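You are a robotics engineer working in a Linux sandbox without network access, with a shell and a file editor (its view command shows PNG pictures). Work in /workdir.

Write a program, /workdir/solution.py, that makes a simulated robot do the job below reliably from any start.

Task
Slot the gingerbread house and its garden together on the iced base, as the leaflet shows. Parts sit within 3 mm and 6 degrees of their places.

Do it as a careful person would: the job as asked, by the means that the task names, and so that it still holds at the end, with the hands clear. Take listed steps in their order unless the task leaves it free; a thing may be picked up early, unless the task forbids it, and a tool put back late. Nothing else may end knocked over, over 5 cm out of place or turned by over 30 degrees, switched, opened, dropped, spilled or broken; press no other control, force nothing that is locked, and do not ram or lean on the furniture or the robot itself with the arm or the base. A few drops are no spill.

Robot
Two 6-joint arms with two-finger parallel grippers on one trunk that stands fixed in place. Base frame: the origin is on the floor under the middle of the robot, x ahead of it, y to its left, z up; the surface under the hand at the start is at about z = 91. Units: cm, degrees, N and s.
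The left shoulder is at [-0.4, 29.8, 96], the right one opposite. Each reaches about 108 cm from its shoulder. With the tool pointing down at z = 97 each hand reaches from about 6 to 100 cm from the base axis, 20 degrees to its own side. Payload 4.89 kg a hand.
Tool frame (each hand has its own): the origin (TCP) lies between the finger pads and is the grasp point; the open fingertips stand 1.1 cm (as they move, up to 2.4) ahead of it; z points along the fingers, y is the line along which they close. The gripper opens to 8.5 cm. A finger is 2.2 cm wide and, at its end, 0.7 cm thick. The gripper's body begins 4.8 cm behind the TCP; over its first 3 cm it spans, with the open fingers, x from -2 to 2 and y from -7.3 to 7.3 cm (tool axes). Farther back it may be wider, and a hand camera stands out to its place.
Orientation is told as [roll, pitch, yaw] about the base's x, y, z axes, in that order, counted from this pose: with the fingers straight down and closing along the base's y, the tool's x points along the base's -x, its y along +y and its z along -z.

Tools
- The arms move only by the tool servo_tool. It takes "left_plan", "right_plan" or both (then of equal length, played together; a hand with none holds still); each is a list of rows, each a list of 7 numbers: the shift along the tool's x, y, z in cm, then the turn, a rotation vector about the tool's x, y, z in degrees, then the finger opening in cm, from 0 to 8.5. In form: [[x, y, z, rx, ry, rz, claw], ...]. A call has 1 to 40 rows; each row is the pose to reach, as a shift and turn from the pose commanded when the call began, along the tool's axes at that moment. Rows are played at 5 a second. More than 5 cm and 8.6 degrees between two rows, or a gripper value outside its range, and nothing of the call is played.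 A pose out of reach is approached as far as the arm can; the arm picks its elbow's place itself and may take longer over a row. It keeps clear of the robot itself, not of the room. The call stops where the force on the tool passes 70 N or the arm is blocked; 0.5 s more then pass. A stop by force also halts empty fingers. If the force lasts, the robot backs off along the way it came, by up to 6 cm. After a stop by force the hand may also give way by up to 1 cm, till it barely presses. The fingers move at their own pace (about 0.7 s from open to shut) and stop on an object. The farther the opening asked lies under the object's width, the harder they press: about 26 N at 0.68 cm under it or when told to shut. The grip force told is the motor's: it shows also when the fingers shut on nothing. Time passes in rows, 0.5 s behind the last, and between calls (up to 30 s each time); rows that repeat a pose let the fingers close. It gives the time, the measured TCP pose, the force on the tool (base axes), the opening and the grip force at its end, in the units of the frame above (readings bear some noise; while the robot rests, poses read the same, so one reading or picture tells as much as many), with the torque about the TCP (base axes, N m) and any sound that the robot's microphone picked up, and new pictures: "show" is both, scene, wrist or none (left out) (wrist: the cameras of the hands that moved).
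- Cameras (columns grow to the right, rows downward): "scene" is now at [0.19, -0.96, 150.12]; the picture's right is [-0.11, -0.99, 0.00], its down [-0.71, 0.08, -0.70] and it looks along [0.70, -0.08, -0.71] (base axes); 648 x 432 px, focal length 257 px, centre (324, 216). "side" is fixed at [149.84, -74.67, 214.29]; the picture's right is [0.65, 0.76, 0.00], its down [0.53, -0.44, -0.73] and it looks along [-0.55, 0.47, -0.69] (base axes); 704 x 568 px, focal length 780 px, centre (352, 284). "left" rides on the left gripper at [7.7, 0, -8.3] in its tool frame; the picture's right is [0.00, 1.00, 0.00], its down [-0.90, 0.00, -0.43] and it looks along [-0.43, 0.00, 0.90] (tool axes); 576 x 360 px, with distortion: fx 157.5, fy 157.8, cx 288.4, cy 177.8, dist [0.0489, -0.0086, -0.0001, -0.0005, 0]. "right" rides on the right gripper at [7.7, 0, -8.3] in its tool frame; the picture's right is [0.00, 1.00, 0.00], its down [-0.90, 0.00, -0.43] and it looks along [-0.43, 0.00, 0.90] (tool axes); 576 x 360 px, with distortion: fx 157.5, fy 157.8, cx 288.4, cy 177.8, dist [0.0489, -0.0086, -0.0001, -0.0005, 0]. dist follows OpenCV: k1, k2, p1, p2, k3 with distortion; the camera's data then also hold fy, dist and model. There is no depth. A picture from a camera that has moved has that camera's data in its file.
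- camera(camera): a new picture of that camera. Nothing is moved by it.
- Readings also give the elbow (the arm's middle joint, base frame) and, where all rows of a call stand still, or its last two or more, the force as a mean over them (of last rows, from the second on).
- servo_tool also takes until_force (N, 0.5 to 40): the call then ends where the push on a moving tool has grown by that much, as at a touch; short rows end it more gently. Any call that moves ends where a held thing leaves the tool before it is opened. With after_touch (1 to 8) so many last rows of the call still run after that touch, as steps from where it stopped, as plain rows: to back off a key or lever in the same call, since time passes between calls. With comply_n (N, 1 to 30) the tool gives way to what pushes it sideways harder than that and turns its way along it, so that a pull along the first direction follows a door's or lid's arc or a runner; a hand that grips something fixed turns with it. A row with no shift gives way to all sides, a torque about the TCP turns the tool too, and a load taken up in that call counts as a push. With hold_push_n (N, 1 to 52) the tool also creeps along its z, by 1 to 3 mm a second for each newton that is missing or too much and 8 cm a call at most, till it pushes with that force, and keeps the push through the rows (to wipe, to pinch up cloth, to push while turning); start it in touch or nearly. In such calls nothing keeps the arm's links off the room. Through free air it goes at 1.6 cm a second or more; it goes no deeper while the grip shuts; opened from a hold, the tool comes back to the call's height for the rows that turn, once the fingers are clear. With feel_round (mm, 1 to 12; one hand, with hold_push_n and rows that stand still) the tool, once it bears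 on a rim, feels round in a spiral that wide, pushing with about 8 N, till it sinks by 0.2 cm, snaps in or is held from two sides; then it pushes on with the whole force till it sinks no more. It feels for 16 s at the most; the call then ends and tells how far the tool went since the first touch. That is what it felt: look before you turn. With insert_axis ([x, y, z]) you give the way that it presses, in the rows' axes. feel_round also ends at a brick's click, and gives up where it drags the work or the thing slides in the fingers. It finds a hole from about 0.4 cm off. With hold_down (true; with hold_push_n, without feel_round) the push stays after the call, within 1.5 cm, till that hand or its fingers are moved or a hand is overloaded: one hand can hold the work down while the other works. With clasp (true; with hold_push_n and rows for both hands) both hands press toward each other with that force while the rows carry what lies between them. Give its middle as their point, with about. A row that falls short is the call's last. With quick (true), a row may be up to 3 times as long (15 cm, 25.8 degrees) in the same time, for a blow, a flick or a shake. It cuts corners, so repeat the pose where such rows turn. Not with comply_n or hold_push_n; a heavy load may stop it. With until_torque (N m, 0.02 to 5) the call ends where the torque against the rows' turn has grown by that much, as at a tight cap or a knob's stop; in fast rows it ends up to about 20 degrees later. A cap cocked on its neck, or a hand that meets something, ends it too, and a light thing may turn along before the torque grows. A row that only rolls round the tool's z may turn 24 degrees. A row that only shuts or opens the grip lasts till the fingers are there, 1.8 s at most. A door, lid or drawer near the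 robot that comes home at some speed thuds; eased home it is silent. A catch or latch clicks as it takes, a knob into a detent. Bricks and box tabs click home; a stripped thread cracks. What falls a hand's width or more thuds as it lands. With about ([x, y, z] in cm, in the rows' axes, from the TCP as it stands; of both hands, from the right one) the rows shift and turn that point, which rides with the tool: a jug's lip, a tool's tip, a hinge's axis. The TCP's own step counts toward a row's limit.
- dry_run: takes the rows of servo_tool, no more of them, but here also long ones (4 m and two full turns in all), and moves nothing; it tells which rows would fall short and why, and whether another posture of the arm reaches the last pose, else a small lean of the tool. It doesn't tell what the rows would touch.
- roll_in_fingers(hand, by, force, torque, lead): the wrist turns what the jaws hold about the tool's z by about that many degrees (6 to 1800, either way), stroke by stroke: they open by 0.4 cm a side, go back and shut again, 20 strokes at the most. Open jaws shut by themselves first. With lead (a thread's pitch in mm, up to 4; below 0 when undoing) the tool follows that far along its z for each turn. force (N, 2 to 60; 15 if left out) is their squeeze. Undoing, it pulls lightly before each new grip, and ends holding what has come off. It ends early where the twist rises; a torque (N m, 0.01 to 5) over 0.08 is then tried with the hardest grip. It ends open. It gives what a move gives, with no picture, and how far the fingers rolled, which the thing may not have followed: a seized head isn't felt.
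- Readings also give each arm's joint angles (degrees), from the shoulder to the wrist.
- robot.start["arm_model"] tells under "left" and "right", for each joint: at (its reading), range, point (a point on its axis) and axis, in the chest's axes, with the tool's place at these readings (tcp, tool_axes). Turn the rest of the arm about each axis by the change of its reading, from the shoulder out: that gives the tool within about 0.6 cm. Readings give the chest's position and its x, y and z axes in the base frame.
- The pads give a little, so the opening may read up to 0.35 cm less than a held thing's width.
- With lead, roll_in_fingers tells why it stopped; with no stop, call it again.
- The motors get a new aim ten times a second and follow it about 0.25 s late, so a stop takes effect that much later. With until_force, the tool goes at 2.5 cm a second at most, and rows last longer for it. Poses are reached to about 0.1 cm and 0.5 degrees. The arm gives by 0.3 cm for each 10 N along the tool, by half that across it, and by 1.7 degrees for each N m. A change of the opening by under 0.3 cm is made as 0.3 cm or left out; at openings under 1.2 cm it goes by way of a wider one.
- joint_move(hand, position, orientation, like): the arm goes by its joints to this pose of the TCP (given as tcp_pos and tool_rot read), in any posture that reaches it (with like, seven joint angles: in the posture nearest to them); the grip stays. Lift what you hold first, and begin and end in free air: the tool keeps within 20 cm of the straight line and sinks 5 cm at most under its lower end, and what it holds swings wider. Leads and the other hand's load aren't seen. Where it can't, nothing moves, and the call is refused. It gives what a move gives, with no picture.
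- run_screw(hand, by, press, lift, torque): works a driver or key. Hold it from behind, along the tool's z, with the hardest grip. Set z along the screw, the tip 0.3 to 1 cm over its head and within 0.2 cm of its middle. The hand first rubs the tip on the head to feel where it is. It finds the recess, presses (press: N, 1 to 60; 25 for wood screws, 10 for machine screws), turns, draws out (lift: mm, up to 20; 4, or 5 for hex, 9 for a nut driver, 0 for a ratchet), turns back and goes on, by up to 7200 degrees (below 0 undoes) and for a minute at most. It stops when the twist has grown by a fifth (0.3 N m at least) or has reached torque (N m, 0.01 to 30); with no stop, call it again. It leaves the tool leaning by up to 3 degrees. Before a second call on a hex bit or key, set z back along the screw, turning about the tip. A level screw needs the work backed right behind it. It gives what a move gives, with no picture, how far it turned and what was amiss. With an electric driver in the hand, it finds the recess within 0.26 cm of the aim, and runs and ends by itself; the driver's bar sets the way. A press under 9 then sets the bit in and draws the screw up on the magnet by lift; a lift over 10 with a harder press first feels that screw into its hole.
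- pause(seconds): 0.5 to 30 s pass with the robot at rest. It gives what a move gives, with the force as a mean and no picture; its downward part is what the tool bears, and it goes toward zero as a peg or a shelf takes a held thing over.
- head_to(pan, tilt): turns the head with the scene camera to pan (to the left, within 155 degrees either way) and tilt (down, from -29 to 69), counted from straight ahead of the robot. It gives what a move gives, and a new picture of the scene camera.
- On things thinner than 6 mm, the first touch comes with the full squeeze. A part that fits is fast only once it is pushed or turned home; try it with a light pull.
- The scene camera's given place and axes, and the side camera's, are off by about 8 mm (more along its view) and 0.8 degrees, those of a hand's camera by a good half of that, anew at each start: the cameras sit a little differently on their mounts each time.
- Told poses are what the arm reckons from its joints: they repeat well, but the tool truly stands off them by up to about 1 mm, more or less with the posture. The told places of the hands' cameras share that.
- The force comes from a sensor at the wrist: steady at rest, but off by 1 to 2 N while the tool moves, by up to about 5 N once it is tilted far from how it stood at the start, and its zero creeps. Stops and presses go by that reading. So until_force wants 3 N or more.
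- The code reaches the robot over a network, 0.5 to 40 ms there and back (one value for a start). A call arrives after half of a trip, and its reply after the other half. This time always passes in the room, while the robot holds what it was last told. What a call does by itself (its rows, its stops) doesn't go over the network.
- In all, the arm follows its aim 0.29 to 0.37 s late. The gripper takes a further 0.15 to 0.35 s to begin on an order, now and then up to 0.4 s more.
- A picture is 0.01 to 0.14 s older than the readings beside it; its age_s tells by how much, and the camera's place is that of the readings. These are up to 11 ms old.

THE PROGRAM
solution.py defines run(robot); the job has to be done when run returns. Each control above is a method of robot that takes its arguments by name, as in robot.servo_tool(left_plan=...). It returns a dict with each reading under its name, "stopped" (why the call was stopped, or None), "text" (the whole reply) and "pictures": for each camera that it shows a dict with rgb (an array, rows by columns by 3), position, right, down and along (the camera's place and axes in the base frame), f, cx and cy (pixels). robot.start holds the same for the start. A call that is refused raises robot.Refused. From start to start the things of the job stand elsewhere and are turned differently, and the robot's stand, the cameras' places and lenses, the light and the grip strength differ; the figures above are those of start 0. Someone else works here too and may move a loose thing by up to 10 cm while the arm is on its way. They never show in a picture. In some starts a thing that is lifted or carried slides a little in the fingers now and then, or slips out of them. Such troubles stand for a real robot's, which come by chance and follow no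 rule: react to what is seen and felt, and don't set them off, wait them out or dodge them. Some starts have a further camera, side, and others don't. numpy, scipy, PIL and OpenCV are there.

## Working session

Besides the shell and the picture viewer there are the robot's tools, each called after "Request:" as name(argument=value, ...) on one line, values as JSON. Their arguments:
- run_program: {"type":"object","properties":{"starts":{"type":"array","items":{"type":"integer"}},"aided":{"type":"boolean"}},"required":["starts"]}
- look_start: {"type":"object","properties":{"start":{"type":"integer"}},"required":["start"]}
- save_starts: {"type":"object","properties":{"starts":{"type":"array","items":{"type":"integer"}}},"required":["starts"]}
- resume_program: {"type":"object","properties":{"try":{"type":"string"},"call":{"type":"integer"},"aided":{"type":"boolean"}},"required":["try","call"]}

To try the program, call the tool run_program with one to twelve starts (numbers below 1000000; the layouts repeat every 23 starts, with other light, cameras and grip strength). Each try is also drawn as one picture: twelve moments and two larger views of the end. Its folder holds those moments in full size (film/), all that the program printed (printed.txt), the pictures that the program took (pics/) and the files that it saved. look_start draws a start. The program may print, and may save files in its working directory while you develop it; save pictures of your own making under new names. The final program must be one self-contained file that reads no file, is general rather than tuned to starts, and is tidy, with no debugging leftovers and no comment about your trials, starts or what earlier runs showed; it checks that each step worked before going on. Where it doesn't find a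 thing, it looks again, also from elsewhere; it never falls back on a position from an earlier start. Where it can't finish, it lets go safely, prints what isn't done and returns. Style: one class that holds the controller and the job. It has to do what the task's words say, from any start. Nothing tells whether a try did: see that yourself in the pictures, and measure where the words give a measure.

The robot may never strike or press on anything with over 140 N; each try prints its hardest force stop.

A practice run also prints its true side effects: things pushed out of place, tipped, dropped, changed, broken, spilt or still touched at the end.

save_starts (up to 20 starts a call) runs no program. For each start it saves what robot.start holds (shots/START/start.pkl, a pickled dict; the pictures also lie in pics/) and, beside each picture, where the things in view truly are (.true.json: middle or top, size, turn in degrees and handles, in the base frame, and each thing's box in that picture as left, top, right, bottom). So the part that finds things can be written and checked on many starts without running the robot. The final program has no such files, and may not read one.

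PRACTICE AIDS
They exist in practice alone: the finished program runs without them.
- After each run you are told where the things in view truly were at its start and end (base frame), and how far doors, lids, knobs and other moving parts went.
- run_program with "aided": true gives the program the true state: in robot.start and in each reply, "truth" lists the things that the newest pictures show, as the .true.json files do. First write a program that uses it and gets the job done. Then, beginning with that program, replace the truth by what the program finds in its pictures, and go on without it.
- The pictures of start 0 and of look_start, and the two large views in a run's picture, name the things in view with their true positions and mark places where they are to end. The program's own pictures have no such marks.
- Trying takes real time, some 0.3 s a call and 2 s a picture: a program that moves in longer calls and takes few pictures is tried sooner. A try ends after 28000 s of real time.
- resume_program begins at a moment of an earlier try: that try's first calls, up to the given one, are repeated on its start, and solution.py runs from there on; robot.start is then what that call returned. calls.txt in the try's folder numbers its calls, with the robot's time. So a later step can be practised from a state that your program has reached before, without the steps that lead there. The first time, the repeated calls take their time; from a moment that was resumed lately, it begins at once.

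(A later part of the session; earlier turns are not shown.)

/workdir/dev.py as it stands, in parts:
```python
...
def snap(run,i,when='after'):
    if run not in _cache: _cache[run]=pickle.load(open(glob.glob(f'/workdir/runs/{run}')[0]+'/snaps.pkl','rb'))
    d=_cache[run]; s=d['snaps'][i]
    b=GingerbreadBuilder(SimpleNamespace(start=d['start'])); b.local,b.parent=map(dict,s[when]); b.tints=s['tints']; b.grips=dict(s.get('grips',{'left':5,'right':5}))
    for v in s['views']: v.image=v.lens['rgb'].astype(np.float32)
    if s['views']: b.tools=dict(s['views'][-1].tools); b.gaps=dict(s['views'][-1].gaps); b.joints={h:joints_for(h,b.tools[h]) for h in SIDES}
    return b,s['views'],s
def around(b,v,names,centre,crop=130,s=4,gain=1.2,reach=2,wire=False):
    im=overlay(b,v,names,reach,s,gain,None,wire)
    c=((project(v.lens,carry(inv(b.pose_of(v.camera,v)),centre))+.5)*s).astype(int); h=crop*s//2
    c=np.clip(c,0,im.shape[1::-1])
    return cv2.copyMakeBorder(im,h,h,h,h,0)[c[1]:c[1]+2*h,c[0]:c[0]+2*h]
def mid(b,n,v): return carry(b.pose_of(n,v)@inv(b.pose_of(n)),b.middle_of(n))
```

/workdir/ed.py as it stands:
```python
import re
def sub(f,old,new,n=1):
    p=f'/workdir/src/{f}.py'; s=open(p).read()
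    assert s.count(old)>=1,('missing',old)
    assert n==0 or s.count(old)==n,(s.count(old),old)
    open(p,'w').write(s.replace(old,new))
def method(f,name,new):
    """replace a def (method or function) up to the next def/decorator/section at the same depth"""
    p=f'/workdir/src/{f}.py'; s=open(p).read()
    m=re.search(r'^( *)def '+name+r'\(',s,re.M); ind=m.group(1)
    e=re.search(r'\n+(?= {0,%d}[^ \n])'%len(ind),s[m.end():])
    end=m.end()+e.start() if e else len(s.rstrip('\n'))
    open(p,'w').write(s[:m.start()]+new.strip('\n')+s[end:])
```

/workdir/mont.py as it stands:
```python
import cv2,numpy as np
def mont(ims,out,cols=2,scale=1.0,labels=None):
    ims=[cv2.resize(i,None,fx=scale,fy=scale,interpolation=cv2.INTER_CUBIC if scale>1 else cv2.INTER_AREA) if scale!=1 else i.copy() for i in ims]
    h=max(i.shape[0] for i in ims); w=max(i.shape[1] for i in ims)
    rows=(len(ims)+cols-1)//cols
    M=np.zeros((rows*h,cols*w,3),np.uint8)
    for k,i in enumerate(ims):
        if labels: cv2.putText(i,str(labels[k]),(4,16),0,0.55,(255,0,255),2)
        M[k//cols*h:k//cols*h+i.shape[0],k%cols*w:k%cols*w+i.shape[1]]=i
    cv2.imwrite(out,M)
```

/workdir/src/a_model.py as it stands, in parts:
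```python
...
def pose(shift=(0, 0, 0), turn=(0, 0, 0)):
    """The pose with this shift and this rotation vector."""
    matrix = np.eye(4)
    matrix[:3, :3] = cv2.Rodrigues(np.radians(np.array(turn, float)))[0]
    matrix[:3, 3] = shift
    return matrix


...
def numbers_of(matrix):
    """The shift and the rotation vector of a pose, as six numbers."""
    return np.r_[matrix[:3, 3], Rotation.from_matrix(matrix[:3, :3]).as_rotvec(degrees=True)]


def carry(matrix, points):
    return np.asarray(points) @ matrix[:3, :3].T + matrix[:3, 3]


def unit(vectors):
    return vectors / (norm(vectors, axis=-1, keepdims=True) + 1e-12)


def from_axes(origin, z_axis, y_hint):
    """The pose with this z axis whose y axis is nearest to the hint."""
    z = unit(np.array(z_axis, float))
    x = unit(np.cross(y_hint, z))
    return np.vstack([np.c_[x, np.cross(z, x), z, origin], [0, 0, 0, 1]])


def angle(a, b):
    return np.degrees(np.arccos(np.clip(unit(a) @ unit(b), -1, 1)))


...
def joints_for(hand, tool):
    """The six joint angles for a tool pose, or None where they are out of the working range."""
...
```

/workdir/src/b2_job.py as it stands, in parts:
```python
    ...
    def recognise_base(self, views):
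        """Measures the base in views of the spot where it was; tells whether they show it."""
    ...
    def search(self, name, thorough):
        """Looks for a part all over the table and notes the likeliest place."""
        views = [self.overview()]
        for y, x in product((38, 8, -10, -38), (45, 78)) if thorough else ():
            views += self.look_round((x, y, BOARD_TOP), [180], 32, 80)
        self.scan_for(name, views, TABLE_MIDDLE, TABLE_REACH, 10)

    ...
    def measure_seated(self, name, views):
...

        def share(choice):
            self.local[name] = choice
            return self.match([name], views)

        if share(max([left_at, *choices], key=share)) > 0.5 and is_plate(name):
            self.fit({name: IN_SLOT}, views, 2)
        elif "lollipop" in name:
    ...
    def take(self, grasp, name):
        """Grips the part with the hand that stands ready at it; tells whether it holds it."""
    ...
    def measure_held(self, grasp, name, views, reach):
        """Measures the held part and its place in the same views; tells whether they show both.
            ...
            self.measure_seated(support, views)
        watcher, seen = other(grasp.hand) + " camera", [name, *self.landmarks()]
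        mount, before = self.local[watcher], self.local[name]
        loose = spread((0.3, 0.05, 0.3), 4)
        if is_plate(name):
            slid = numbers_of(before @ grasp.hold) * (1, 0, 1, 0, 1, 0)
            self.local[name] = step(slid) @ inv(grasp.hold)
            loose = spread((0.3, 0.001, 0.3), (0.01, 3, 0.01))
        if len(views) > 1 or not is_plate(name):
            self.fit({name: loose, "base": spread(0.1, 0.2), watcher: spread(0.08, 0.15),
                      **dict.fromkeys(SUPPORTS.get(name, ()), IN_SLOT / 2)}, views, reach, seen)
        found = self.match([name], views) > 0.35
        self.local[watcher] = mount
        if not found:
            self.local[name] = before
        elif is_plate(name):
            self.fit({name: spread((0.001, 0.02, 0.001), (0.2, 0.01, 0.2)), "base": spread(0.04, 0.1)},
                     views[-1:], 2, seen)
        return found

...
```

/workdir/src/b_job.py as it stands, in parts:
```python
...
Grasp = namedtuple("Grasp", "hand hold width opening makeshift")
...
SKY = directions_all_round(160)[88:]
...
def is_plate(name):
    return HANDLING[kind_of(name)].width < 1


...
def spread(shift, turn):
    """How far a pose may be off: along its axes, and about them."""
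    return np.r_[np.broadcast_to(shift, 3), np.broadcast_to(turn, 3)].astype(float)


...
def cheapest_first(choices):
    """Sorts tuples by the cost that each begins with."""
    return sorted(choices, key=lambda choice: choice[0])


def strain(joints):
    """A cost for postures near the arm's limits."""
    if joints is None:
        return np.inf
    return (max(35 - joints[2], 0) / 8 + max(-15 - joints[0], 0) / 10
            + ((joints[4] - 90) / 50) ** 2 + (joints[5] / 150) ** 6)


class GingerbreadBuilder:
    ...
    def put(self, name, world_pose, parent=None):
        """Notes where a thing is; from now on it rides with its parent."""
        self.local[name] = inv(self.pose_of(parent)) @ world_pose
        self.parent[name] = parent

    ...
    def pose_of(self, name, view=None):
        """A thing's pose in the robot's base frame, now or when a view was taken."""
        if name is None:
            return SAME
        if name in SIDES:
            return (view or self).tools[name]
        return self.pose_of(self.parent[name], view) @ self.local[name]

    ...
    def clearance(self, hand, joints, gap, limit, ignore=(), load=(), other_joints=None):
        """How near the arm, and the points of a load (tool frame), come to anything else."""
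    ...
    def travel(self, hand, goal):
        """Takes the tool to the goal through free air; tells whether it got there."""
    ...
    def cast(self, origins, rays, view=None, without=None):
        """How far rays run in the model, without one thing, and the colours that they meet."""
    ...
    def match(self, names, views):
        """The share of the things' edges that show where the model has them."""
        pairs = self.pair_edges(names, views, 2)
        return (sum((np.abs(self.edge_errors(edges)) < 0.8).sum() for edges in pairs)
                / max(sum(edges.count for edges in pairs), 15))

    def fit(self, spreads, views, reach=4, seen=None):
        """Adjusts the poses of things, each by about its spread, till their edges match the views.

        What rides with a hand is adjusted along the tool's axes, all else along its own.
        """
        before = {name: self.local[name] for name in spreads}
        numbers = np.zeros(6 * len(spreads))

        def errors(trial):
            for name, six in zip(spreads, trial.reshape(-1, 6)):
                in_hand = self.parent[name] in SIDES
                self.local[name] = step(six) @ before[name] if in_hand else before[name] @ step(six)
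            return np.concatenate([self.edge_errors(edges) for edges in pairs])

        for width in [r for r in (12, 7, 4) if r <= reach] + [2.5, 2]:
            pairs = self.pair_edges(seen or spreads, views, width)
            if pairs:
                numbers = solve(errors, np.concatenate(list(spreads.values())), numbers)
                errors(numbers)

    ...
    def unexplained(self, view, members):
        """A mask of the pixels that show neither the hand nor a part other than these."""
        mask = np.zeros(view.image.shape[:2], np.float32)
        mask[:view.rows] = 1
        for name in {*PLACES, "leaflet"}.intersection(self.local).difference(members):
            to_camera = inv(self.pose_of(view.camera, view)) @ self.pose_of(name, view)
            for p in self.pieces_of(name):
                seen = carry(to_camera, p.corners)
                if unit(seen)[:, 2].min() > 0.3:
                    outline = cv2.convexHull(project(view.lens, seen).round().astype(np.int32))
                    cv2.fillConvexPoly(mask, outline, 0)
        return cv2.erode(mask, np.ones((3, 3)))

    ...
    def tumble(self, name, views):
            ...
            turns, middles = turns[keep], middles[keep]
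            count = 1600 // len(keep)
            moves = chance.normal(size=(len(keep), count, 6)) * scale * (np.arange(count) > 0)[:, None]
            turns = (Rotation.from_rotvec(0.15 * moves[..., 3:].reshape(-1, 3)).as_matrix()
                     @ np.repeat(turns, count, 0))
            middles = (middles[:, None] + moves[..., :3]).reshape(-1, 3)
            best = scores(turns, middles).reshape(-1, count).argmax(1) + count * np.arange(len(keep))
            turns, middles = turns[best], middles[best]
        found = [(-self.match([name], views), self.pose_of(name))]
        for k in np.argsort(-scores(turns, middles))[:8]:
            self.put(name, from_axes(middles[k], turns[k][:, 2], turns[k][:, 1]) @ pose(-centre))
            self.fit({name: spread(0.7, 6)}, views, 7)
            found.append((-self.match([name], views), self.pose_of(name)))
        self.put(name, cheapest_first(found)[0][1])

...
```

View /workdir/pics/a.png

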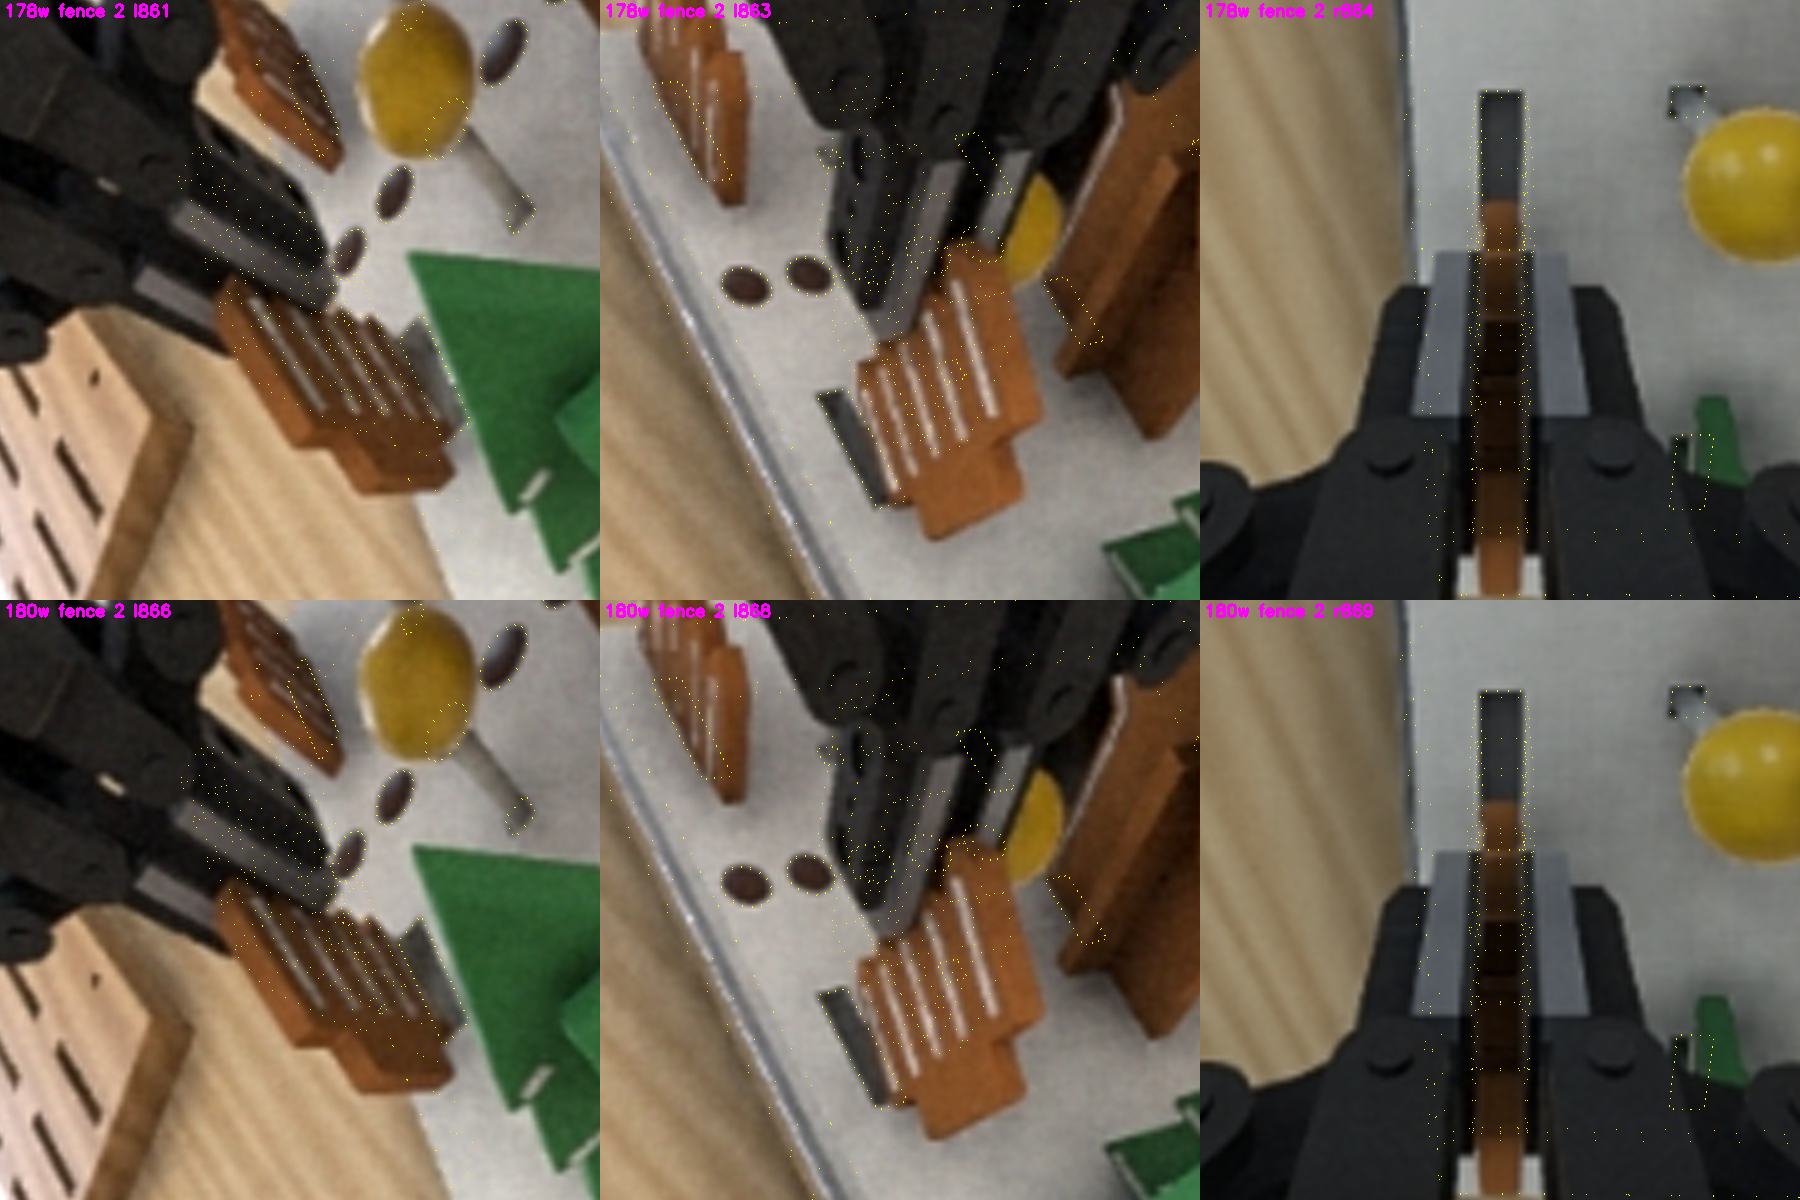

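```bash
cd /workdir; cat > t30.py <<'E'
from dev import *
ims=[];lab=[]
for i in (105,111,114,126,129):
    b,V,S=snap('030_start5',i); n='red lollipop'
    for v in V[:2]:
        ims.append(around(b,v,[],mid(b,n,v),90,4)); lab.append(f"{i} {v.lens['call']}")
b,V,S=snap('030_start11',190)
for v in V[:2]: ims.append(around(b,v,['fence 2'],mid(b,'fence 2',v),90,4,wire=True)); lab.append('fence')
mont(ims,'pics/a.png',4,1,lab)
E
python3 t30.py; grep -n "sound" runs/030_start5/calls.txt | head -5; head -c 600 runs/030_start5/calls.txt; ls runs/030_start5
```

```text
1 4.3 s servo_tool
2 7.8 s servo_tool
3 8.9 s head_to
4 11.1 s head_to
5 16.3 s servo_tool
6 17.3 s servo_tool
7 21.2 s servo_tool
8 22.2 s servo_tool
9 28.1 s servo_tool
10 29.1 s servo_tool
11 34.3 s servo_tool
12 35.4 s servo_tool
13 42.0 s servo_tool
14 45.0 s servo_tool
15 46.1 s servo_tool
16 48.5 s servo_tool
17 49.5 s servo_tool
18 57.0 s servo_tool
19 59.5 s servo_tool
20 67.2 s servo_tool
21 68.3 s servo_tool
22 72.0 s servo_tool
23 73.0 s servo_tool
24 78.3 s servo_tool
25 79.3 s servo_tool
26 82.4 s servo_tool
27 83.4 s servo_tool
28 90.1 s servo_tool
29 93.6 s servo_tool
30 94.6 scalls.txt
film
film.png
log.txt
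pics
printed.txt
snaps.pkl
solution.py
states.pkl
```

View /workdir/pics/a.png

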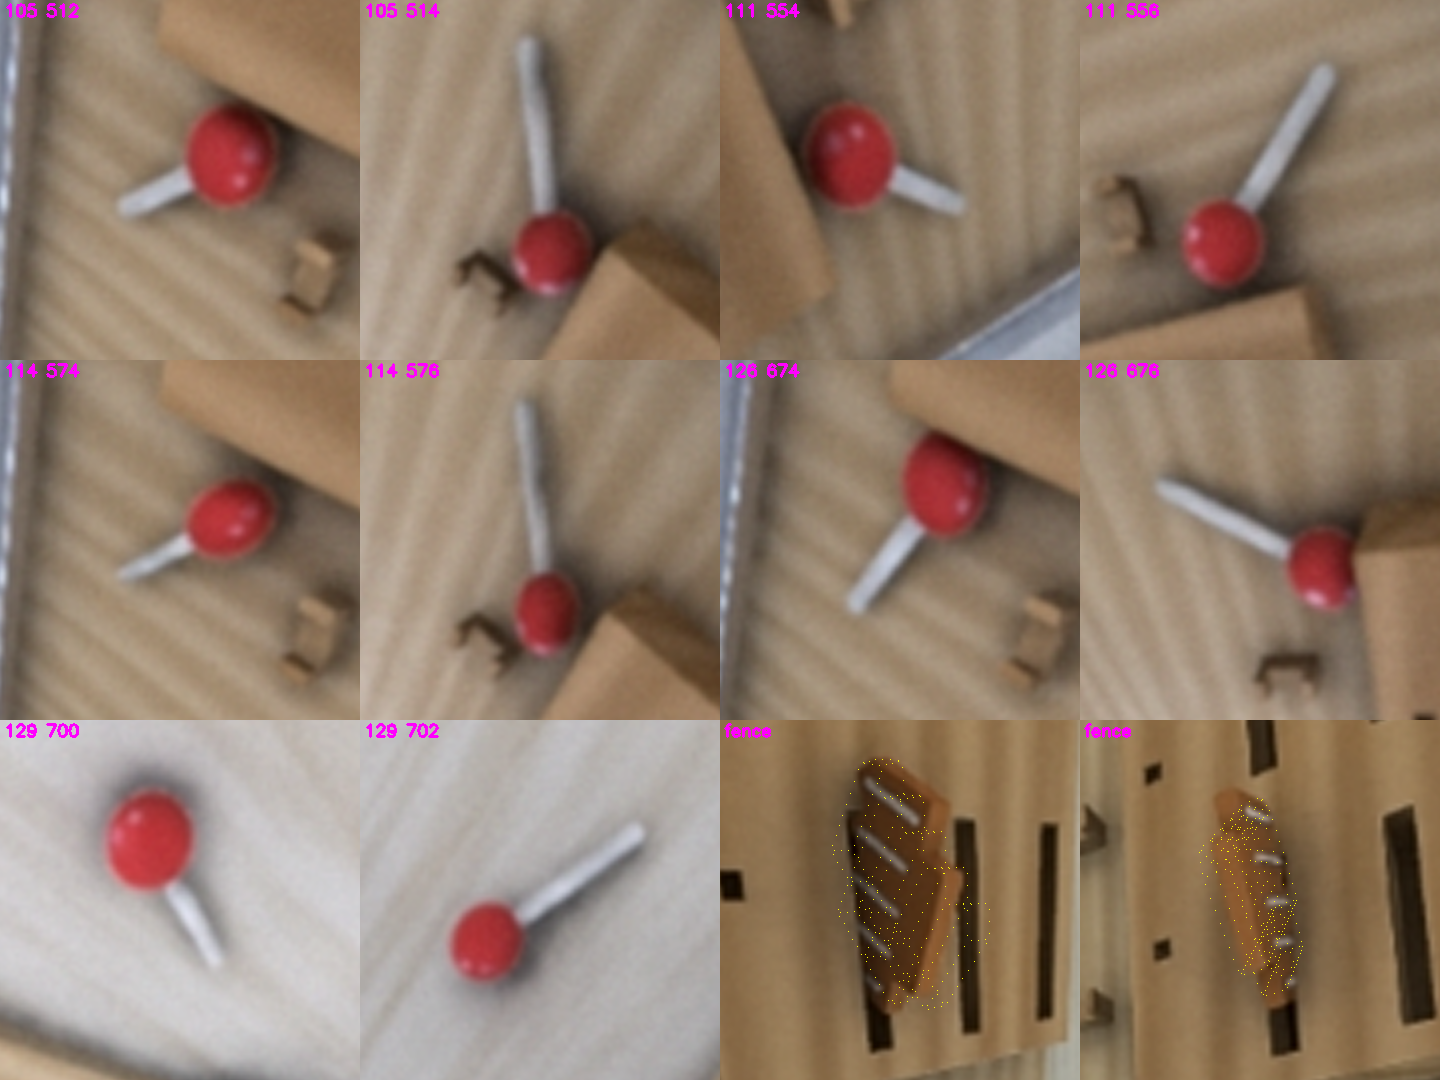

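```bash
cd /workdir; for r in 030_start5 030_start11 030_start4 030_start9; do echo $r $(grep " take " runs/$r/log.txt | sed 's/.*grip \([0-9.]*\).*/\1/'); done; grep -h "slip" runs/030_start{11,4}/log.txt | awk '{print $4,$5,$6,$7,$8,$9,$10,$11,$12,$13,$14,$15,$16}' | python3 -c "
import sys,re
last={}
for l in sys.stdin:
    m=re.search(r'^(.*?) (True|False) slip \[(.*?)\]',l)
    if m:
        v=[float(x) for x in m.group(3).split()]
        if max(map(abs,v[:3]))>.25: print(m.group(1),m.group(2),v)
" | uniq -w 8; ./lg 030_start11 705 805 | grep -v align | cut -c1-120
```

```text
030_start5 5.2 8.3 24.3 4.5 7.2 5.6 15.0 5.7 8.2 6.6 26.2 10.4 11.2 33.8 33.6 33.6 33.9 33.9 9.0
030_start11 23.1 6.9 7.0 21.7 9.4 9.7 9.5 13.4 23.7 7.9 23.2 6.6 8.4 9.6 11.2 5.9 10.5 22.8 21.2
030_start4 4.4 5.5 5.3 15.1 6.9 7.6 9.2 17.6 17.9 17.1 17.0 4.1 6.6 7.3 8.6 5.4 17.4
030_start9 5.7 7.4 20.9 22.3 7.3 9.0 13.1 23.6 7.0 6.9 23.2 6.2 8.6 23.0 22.6
door gable True [0.02, -0.0, 0.47, -0.06, 0.18, 0.03]
pointed tree half 2 True [0.2, -0.0, 0.53, 0.02, -0.78, -0.01]
705 recognise#145 red lollipop True off place [-0.04 0.11 -0.01 -1.17 -0.47 0. ] [0.95, 0.91, 0.94] 
705 assemble red lollipop ==== True (40s)
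711 find_stick#147 yellow lollipop 1.63 [0.5 0.49 0.64] mid [68.83 -38.42 94.2 ] yaw -0.0 tilt 1.6 
711 recognise#148 yellow lollipop True mid [68.83 -38.42 94.2 ] yaw -0.0 tilt 1.6 [1.0, 0.9, 0.9] 
717 set_fingers right ask 1.95 gap 2.16 grip 5.9 
717 take yellow lollipop right True gap 2.16 grip 5.9 lean 15 joints [-10. 15. 104. 133. 88. -10.] F [0.6 0.38 -0.83] 
719 STOP stopped in row 25 (right hand): the held thing left the tool; the commanded pose is now the measured one
719 travel right FAILED to [37. -18. 99.] 
719 measure_stick yellow lollipop False at [49.83 -22.44 101.88] way [0.25 0.03 0.97] 
719 place yellow lollipop False lean 6 joints [7. -4. 114. 116. 89. -97.] 
721 let_go yellow lollipop mid [50.26 -23. 94.6 ] yaw 103.1 tilt 15.1 
721 set_down yellow lollipop mid [50.26 -23. 94.6 ] yaw 103.1 tilt 15.1 
727 find_stick#150 yellow lollipop 1.99 [0.79 0.62 0.58] mid [58.97 -18.76 93.27] yaw -14.0 tilt 82.8 
727 recognise#151 yellow lollipop True mid [58.97 -18.76 93.27] yaw -14.0 tilt 82.8 [1.0, 0.76, 0.85] 
733 find_stick#153 yellow lollipop 2.29 [0.86 0.85 0.58] mid [58.95 -18.78 93.19] yaw -14.2 tilt 83.3 
733 recognise#154 yellow lollipop True mid [58.95 -18.78 93.19] yaw -14.2 tilt 83.3 [0.93, 0.7, 0.89] 
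738 set_fingers right ask 1.95 gap 2.23 grip 10.5 
738 take yellow lollipop right True gap 2.23 grip 10.5 lean 15 joints [2. 10. 111. 127. 76. -70.] F [1.27 1.38 -0.46] 
741 look left NONE at [37. -18. 98.] 
741 measure_stick yellow lollipop False at [37.01 -18.07 99.02] way [-0.93 0.03 0.37] 
744 measure_held#156 yellow lollipop True slip [-0. -0. -0. -0. 0. -0.] [0.97] 
746 measure_held#158 yellow lollipop True slip [-0. -0. -0. -0. 0. -0.] [0.94] 
755 lower yellow lollipop height 1.23 F [1.14 -0.32 3.06] grip 10.3 
758 measure_held#160 yellow lollipop True slip [-0. -0. -0. -0. 0. -0.] [0.97] 
767 lower yellow lollipop height 1.23 F [0.8 -0.34 3.22] grip 10.3 
770 measure_held#162 yellow lollipop True slip [-0. -0. -0. -0. 0. -0.] [0.97] 
774 lower yellow lollipop height 1.24 F [0.87 -0.36 2.93] grip 10.2 
777 measure_held#164 yellow lollipop True slip [-0. -0. -0. -0. 0. -0.] [0.94] 
786 lower yellow lollipop height 1.21 F [1.3 -0.34 2.69] grip 11.2 
789 measure_held#166 yellow lollipop True slip [-0. -0. -0. -0. 0. -0.] [0.97] 
796 lower yellow lollipop height 0.05 F [0.7 -0.6 3.5] grip 10.6 
799 let_go yellow lollipop base off place [-0.08 -0.05 0.06 0.27 -0.07 -0.34] 
799 place yellow lollipop True lean 64 joints [13. 54. 37. 32. 59. 18.] (7s)
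805 recognise#168 yellow lollipop True off place [-0.11 0.25 -0.03 -2.76 -1.16 0. ] [0.89, 0.97, 0.98] 
805 assemble yellow lollipop ==== True (22s)
```

```bash
cd /workdir; grep -l "held thing left" runs/*/log.txt | while read f; do echo $f; grep -A2 "held thing left" $f | cut -c1-110 | grep -v STOP; done; ./lg 030_start4 | grep "STOP\|SHORT\|REFUSED\|set_down\|assemble.*False\|take.*False\|place.* False\|inspect\|slide\|NONE\|FAILED"; ./lg 030_start9 | grep "STOP\|SHORT\|REFUSED\|set_down\|assemble.*False\|take.*False\|place.* False\|inspect\|slide\|NONE\|FAILED"
for f in runs/0[23]*/log.txt; do python3 - $f <<'E'
import sys,re
seen={}
for l in open(sys.argv[1]):
    m=re.search(r'measure_held\S* (.*?) (True) slip \[(.*?)\]',l)
    if m:
        v=[float(x) for x in m.group(3).split()]
        if max(map(abs,v[:3]))>.3 and 'lolli' not in m.group(1): seen.setdefault(m.group(1),v)
if seen: print(sys.argv[1][5:-8],seen)
E
done
```

```text
runs/019_start8/log.txt
545 1916.1    lower left pointed tree half 1 height 2.25 F [ 1.7 -0.7 -0.9] grip 0.1 
548 1924.2    let_go left pointed tree half 1 board off rack [-0.04 -0.03  3.18 -0.28 -0.16 -0.41] 
runs/024_start20/log.txt
534 1816.5    travel right FAILED to [ 41.05  15.6  102.43] 
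540 1835.4     recognise_base#103 True mid [51.82 19.37 93.35] yaw -14.7 tilt 4.0 [0.99, 0.89, 0.87] 
runs/029_start4/log.txt
295  997.0    travel left FAILED to [ 58.59  15.09 107.66] 
295  997.0   place left roof 2 False lean 8 joints [ -8.  11.  90.  94.  92. -51.] 
runs/030_start11/log.txt
719 2436.1     travel right FAILED to [ 37. -18.  99.] 
719 2436.1    measure_stick yellow lollipop False at [ 49.83 -22.44 101.88] way [0.25 0.03 0.97] 
runs/030_start4/log.txt
457 1510.5    travel right FAILED to [ 64.26  13.37 114.58] 
457 1510.5   place pointed tree half 1 False lean 9 joints [ 24.  40.  42.  88.  84. -46.] 
338 travel right FAILED to [36.15 18.16 110.16] 
338 travel right FAILED to [36.34 21.22 111.73] 
338 travel right FAILED to [36.93 17.47 114.85] 
338 travel right FAILED to [36.49 15.98 109.03] 
338 travel right FAILED to [36.87 19.94 114.87] 
416 travel left FAILED to [51.29 -3.98 106.72] 
416 travel left FAILED to [47.44 -4.03 101.22] 
457 STOP stopped in row 9 (right hand): the held thing left the tool; the commanded pose is now the measured one
457 travel right FAILED to [64.26 13.37 114.58] 
457 place pointed tree half 1 False lean 9 joints [24. 40. 42. 88. 84. -46.] 
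459 set_down pointed tree half 1 mid [71.03 5.01 94.6 ] yaw -109.6 tilt 1.3 
484 travel right FAILED to [47.99 4.04 113.69] 
484 travel right FAILED to [50.99 3.19 117.01] 
484 travel right FAILED to [48.81 4.74 115.59] 
484 travel right FAILED to [45.73 16.03 113.79] 
484 travel right FAILED to [49.02 1.1 111.86] 
530 travel left FAILED to [45.36 -1.53 106.04] 
530 travel left FAILED to [45.44 -1.02 107.67] 
530 travel left FAILED to [43.93 3.89 104.48] 
567 place red lollipop False lean 0 joints [15. 58. 29. 87. 90. 15.] 
580 set_down red lollipop mid [41.63 -1.75 92.01] yaw -41.1 tilt 77.5 
768 travel left FAILED to [38.01 -4.94 97.78] 
768 travel left FAILED to [35.88 -1.47 98.07] 
768 travel left FAILED to [39.82 -5.81 101.58] 
768 travel left FAILED to [35.99 -0.93 100.15] 
768 travel left FAILED to [35.35 3.08 101.65] 
807 inspect [] (46s)
524 travel left FAILED to [52.3 47.1 132.69] 
524 travel left FAILED to [52.3 47.1 132.69] 
608 look left NONE at [37. -21. 98.] 
715 inspect [] (51s)
024_start3 {'left wall 2': [0.03, 0.0, 1.94, -0.01, 0.47, -0.0]}
024_start8 {'left door gable': [0.01, -0.0, 0.4, 0.04, 0.23, -0.03]}
029_start11 {'right fence 1': [-0.03, 0.0, 0.32, -0.01, 0.93, 0.02]}
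029_start4 {'left wall 1': [0.04, 0.0, 0.86, 0.02, 0.01, -0.0]}
029_start9 {'left wall 1': [0.08, -0.02, 0.55, 0.07, -0.32, -0.18], 'right lower tree half 2': [0.0, 0.0, 0.56, 0.03, 0.49, -0.0], 'right pointed tree half 2': [0.12, 0.01, 0.65, -0.07, -0.7, 0.02]}
030_start11 {'door gable': [0.02, -0.0, 0.47, -0.06, 0.18, 0.03]}
030_start4 {'door gable': [0.14, -0.01, 1.04, 0.08, -0.04, -0.07], 'pointed tree half 2': [0.2, -0.0, 0.53, 0.02, -0.78, -0.01]}
030_start9 {'wall 2': [-0.09, -0.01, 0.41, 0.04, 0.79, -0.06], 'lower tree half 2': [0.05, -0.01, 1.32, 0.05, -0.25, -0.02]}
```

```bash
cd /workdir; ./lg 030_start4 448 505 | grep -v "align\|FAILED\|set_fingers" | cut -c1-135; grep -n "def .*truth\|def start\|def load" util.py; ls shots | head -30 | tr '\n' ' '
```

```text
448 recognise#88 pointed tree half 1 True off rack [-0. 0.03 -0.08 -0.04 -0.14 0.13] [0.63, 0.82, 0.87] 
455 take pointed tree half 1 right True gap 0.79 grip 17.1 lean 10 joints [9. 41. 52. 95. 80. -79.] F [-0.05 0.6 0.98] 
457 STOP stopped in row 9 (right hand): the held thing left the tool; the commanded pose is now the measured one
457 place pointed tree half 1 False lean 9 joints [24. 40. 42. 88. 84. -46.] 
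459 let_go pointed tree half 1 mid [71.03 5.01 94.6 ] yaw -109.6 tilt 1.3 
459 set_down pointed tree half 1 mid [71.03 5.01 94.6 ] yaw -109.6 tilt 1.3 
466 tumble pointed tree half 1 0.77 mid [74.82 -1.14 97.13] yaw -104.4 tilt 0.2 
466 recognise#90 pointed tree half 1 True mid [74.82 -1.14 97.13] yaw -104.4 tilt 0.2 [0.81, 0.77, 0.67] 
473 tumble pointed tree half 1 0.73 mid [74.84 -1.13 97. ] yaw 76.5 tilt 0.4 
473 recognise#92 pointed tree half 1 True mid [74.84 -1.13 97. ] yaw 76.5 tilt 0.4 [0.78, 0.65, 0.73] 
479 take pointed tree half 1 left True gap 0.77 grip 17.0 lean 0 joints [22. 46. 42. 88. 90. 99.] F [-0.59 -0.51 0.12] 
488 measure_held#94 pointed tree half 1 True slip [0.12 0. -0.06 0.01 0.1 -0.01] [0.54, 0.42, 0.68] 
491 measure_held#96 pointed tree half 1 True slip [0.11 -0. -0.08 -0.01 -0.71 0. ] [0.54, 0.74] 
491 way_in pointed tree half 1 1 stages aside [0. 0.] ['off place [0.04 0.05 -0.06 -0.06 -0.27 -0.53]'] 
498 lower pointed tree half 1 height -0.04 F [-0.98 -0.98 0.95] grip 16.8 
502 let_go pointed tree half 1 base off place [0.06 0.07 0.08 0.6 -0.35 0.14] 
502 place pointed tree half 1 True lean 1 joints [14. 20. 73. 93. 90. 75.] (19s)
2:def truth(s):
12:def start(s): return pickle.load(open(f'/workdir/shots/{s}/start.pkl','rb'))
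14:def load(run): 
0 1 10 11 12 13 14 15 16 17 18 19 2 20 21 22 3 4 5 6 7 8 9 
```

```bash
cd /workdir
cat > e4.py <<'E'
from ed import *
# best_of + slides
sub('b_job','''    def fit(self, spreads, views, reach=4, seen=None):''','''    def choose_pose(self, name, choices, views):
        """Gives a thing that one of some poses (on its parent) that matches best; tells how well."""
        shares = []
        for self.local[name] in choices:
            shares.append(self.match([name], views))
        self.local[name] = choices[np.argmax(shares)]
        return max(shares)

    def fit(self, spreads, views, reach=4, seen=None):''')
sub('b2_job','''
        def share(choice):
            self.local[name] = choice
            return self.match([name], views)

        if share(max([left_at, *choices], key=share)) > 0.5 and is_plate(name):''','''        if self.choose_pose(name, [left_at, *choices], views) > 0.5 and is_plate(name):''')
sub('b2_job','''        if len(views) > 1 or not is_plate(name):
''','''        if len(views) > 1 or not is_plate(name):
            if reach > 4:
                down = unit(-self.tools[grasp.hand][2, :3] * (1, 0, 1))
                slides = [pose(way * down) @ self.local[name] for way in np.arange(0, 2.6, 0.15)]
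                self.choose_pose(name, slides, views)
''')
sub('b_job','''        found = [(-self.match([name], views), self.pose_of(name))]
''','''        found = [self.pose_of(name)]
''')
sub('b_job','''            found.append((-self.match([name], views), self.pose_of(name)))
        self.put(name, cheapest_first(found)[0][1])''','''            found.append(self.pose_of(name))
        self.choose_pose(name, found, views)''')
# mask
sub('b_job','''                seen = carry(to_camera, p.corners)
                if unit(seen)[:, 2].min() > 0.3:
''','''                seen = carry(to_camera, np.vstack([p.corners, p.points]))
                seen = seen[unit(seen)[:, 2] > 0.3]
                if len(seen):
''')
# viewpoints
method('b_job','look','''
    def viewpoints(self, hand, point, offsets, roll=None, clear_to=4, postures=()):
        """Tool poses from which the hand sees the point from about one of the offsets, the best first.

        The line of sight has to be free up to `clear_to` from the point. The hand also keeps
        clear of the postures that the other arm is going to take.
        """
        wish = np.r_[self.joints[hand][:5], self.joints[hand][5] if roll is None else roll]
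        mount = pose(-self.local[hand + " camera"][:3, 3])
        choices = []
        for offset in np.array(offsets, float):
            ways = np.array([unit(offset), *[way for way in SKY if angle(way, offset) < 55]])
            free = self.cast(point + norm(offset) * ways, -ways, without=hand)[0] > norm(offset) - clear_to
            for way, farther, turn in product(ways[free], (1, 1.3, 1.7), range(0, 360, 45)):
                tool = (from_axes(point + way * norm(offset) * farther, -way, (0.1, 1, 0))
                        @ pose(turn=(0, 0, turn)) @ mount)
                joints = joints_for(hand, tool)
                if joints is not None:
                    choices.append((angle(way, offset) / 14 + 5 * farther + strain(joints) / 2
                                    + norm(joints - wish) / 90, joints, tool))
        for _, joints, tool in cheapest_first(choices)[:300]:
            if all(self.clearance(hand, joints, self.openings[hand], 3, other_joints=at) >= 3
                   for at in (None, *postures)):
                yield tool

    def look(self, hand, *sight, **options):
        """A list of one view from one of the viewpoints; empty if there is no way to any."""
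        tools = islice(self.viewpoints(hand, *sight, **options), 8)
        return [self.snap(hand)] if any(self.travel(hand, tool) for tool in tools) else []
''')
E
python3 e4.py; cat > t31.py <<'E'
from dev import *
for run,i in (('030_start11',178),('030_start11',180),('030_start11',186)):
    b,V,S=snap(run,i,'before'); n=S['args'][-1]; h=b.parent[n]
    hold=inv(b.local[n]); g=Grasp(h,hold,.8,2,False); t=time.time()
    print(b.measure_held(g,n,V,12),numbers_of(b.local[n]@hold),[round(b.match([n],[v]),2) for v in V],round(time.time()-t,1))
E
python3 t31.py; python3 - <<'E'
from dev import *
b,V,S=snap('030_start11',193); print(numbers_of(b.pose_of('leaflet')))
ims=[around(b,v,['fence 2','leaflet'],mid(b,'fence 2',v),200,2,wire=True) for v in V]
mont(ims,'pics/a.png',3,1,['']*3)
E
```

```text
False [ 0.  0. -0. -0. -0.  0.] [np.float64(0.11), np.float64(0.13), np.float64(0.05)] 4.3
False [ 0.  0. -0. -0. -0.  0.] [np.float64(0.2), np.float64(0.18), np.float64(0.05)] 4.5
False [ 0.  0. -0. -0. -0.  0.] [np.float64(0.18), np.float64(0.16), np.float64(0.05)] 4.4
[ 91.2  16.   91.    0.    0.  -90. ]
```

View /workdir/pics/a.png

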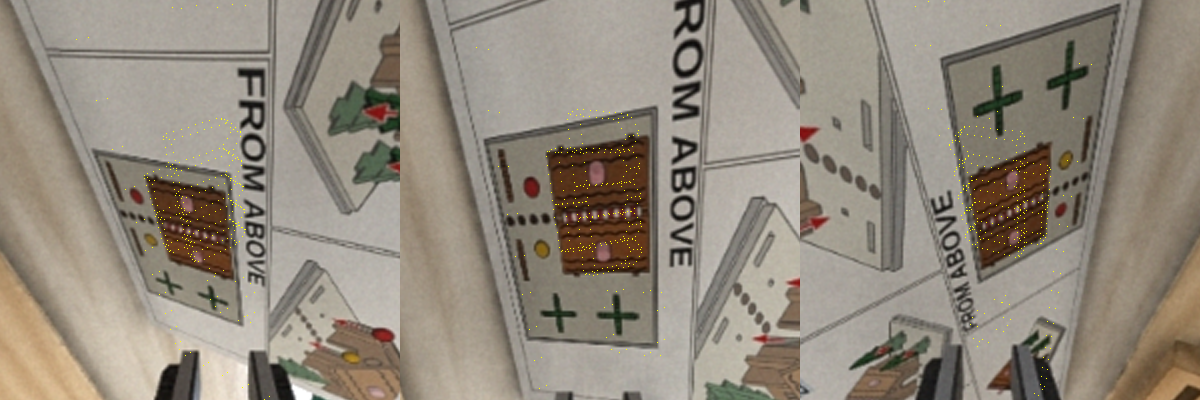

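```bash
cd /workdir; cat > t31.py <<'E'
from dev import *
b,V,S=snap('030_start11',178,'before'); n=S['args'][-1]; h=b.parent[n]
L=b.local[n]; print(b.recognise_base(V))
for x in (-.6,-.4,-.2,0,.2,.4,.6):
    row=[]
    for z in np.arange(0.4,1.7,.15):
        b.local[n]=pose((x,0,z))@L; row.append(b.match([n],V))
    print(x,np.array(row))
b.local[n]=pose((0,0,1.0))@L
b.fit({n:spread((0.3, 0.001, 0.3), (0.01, 3, 0.01))},V,7); print(numbers_of(b.local[n]@inv(L)),[b.match([n],[v]) for v in V])
ims=[around(b,v,[n],mid(b,n,v),90,6) for v in V]
mont(ims,'pics/a.png',3,1,['']*3)
E
python3 t31.py
```

```text
True
-0.6 [0.06 0.07 0.13 0.17 0.12 0.14 0.13 0.09 0.15]
-0.4 [0.1  0.07 0.14 0.15 0.12 0.13 0.1  0.17 0.12]
-0.2 [0.07 0.08 0.15 0.15 0.13 0.12 0.1  0.08 0.12]
0 [0.07 0.06 0.11 0.14 0.11 0.07 0.08 0.05 0.08]
0.2 [0.04 0.03 0.08 0.11 0.06 0.03 0.03 0.05 0.02]
0.4 [0.04 0.03 0.11 0.09 0.06 0.05 0.05 0.04 0.05]
0.6 [0.07 0.05 0.1  0.09 0.05 0.06 0.04 0.04 0.02]
[-0.15  0.    0.82 -0.   -0.68  0.  ] [np.float64(0.02564102564102564), np.float64(0.19047619047619047), np.float64(0.2564102564102564)]
```

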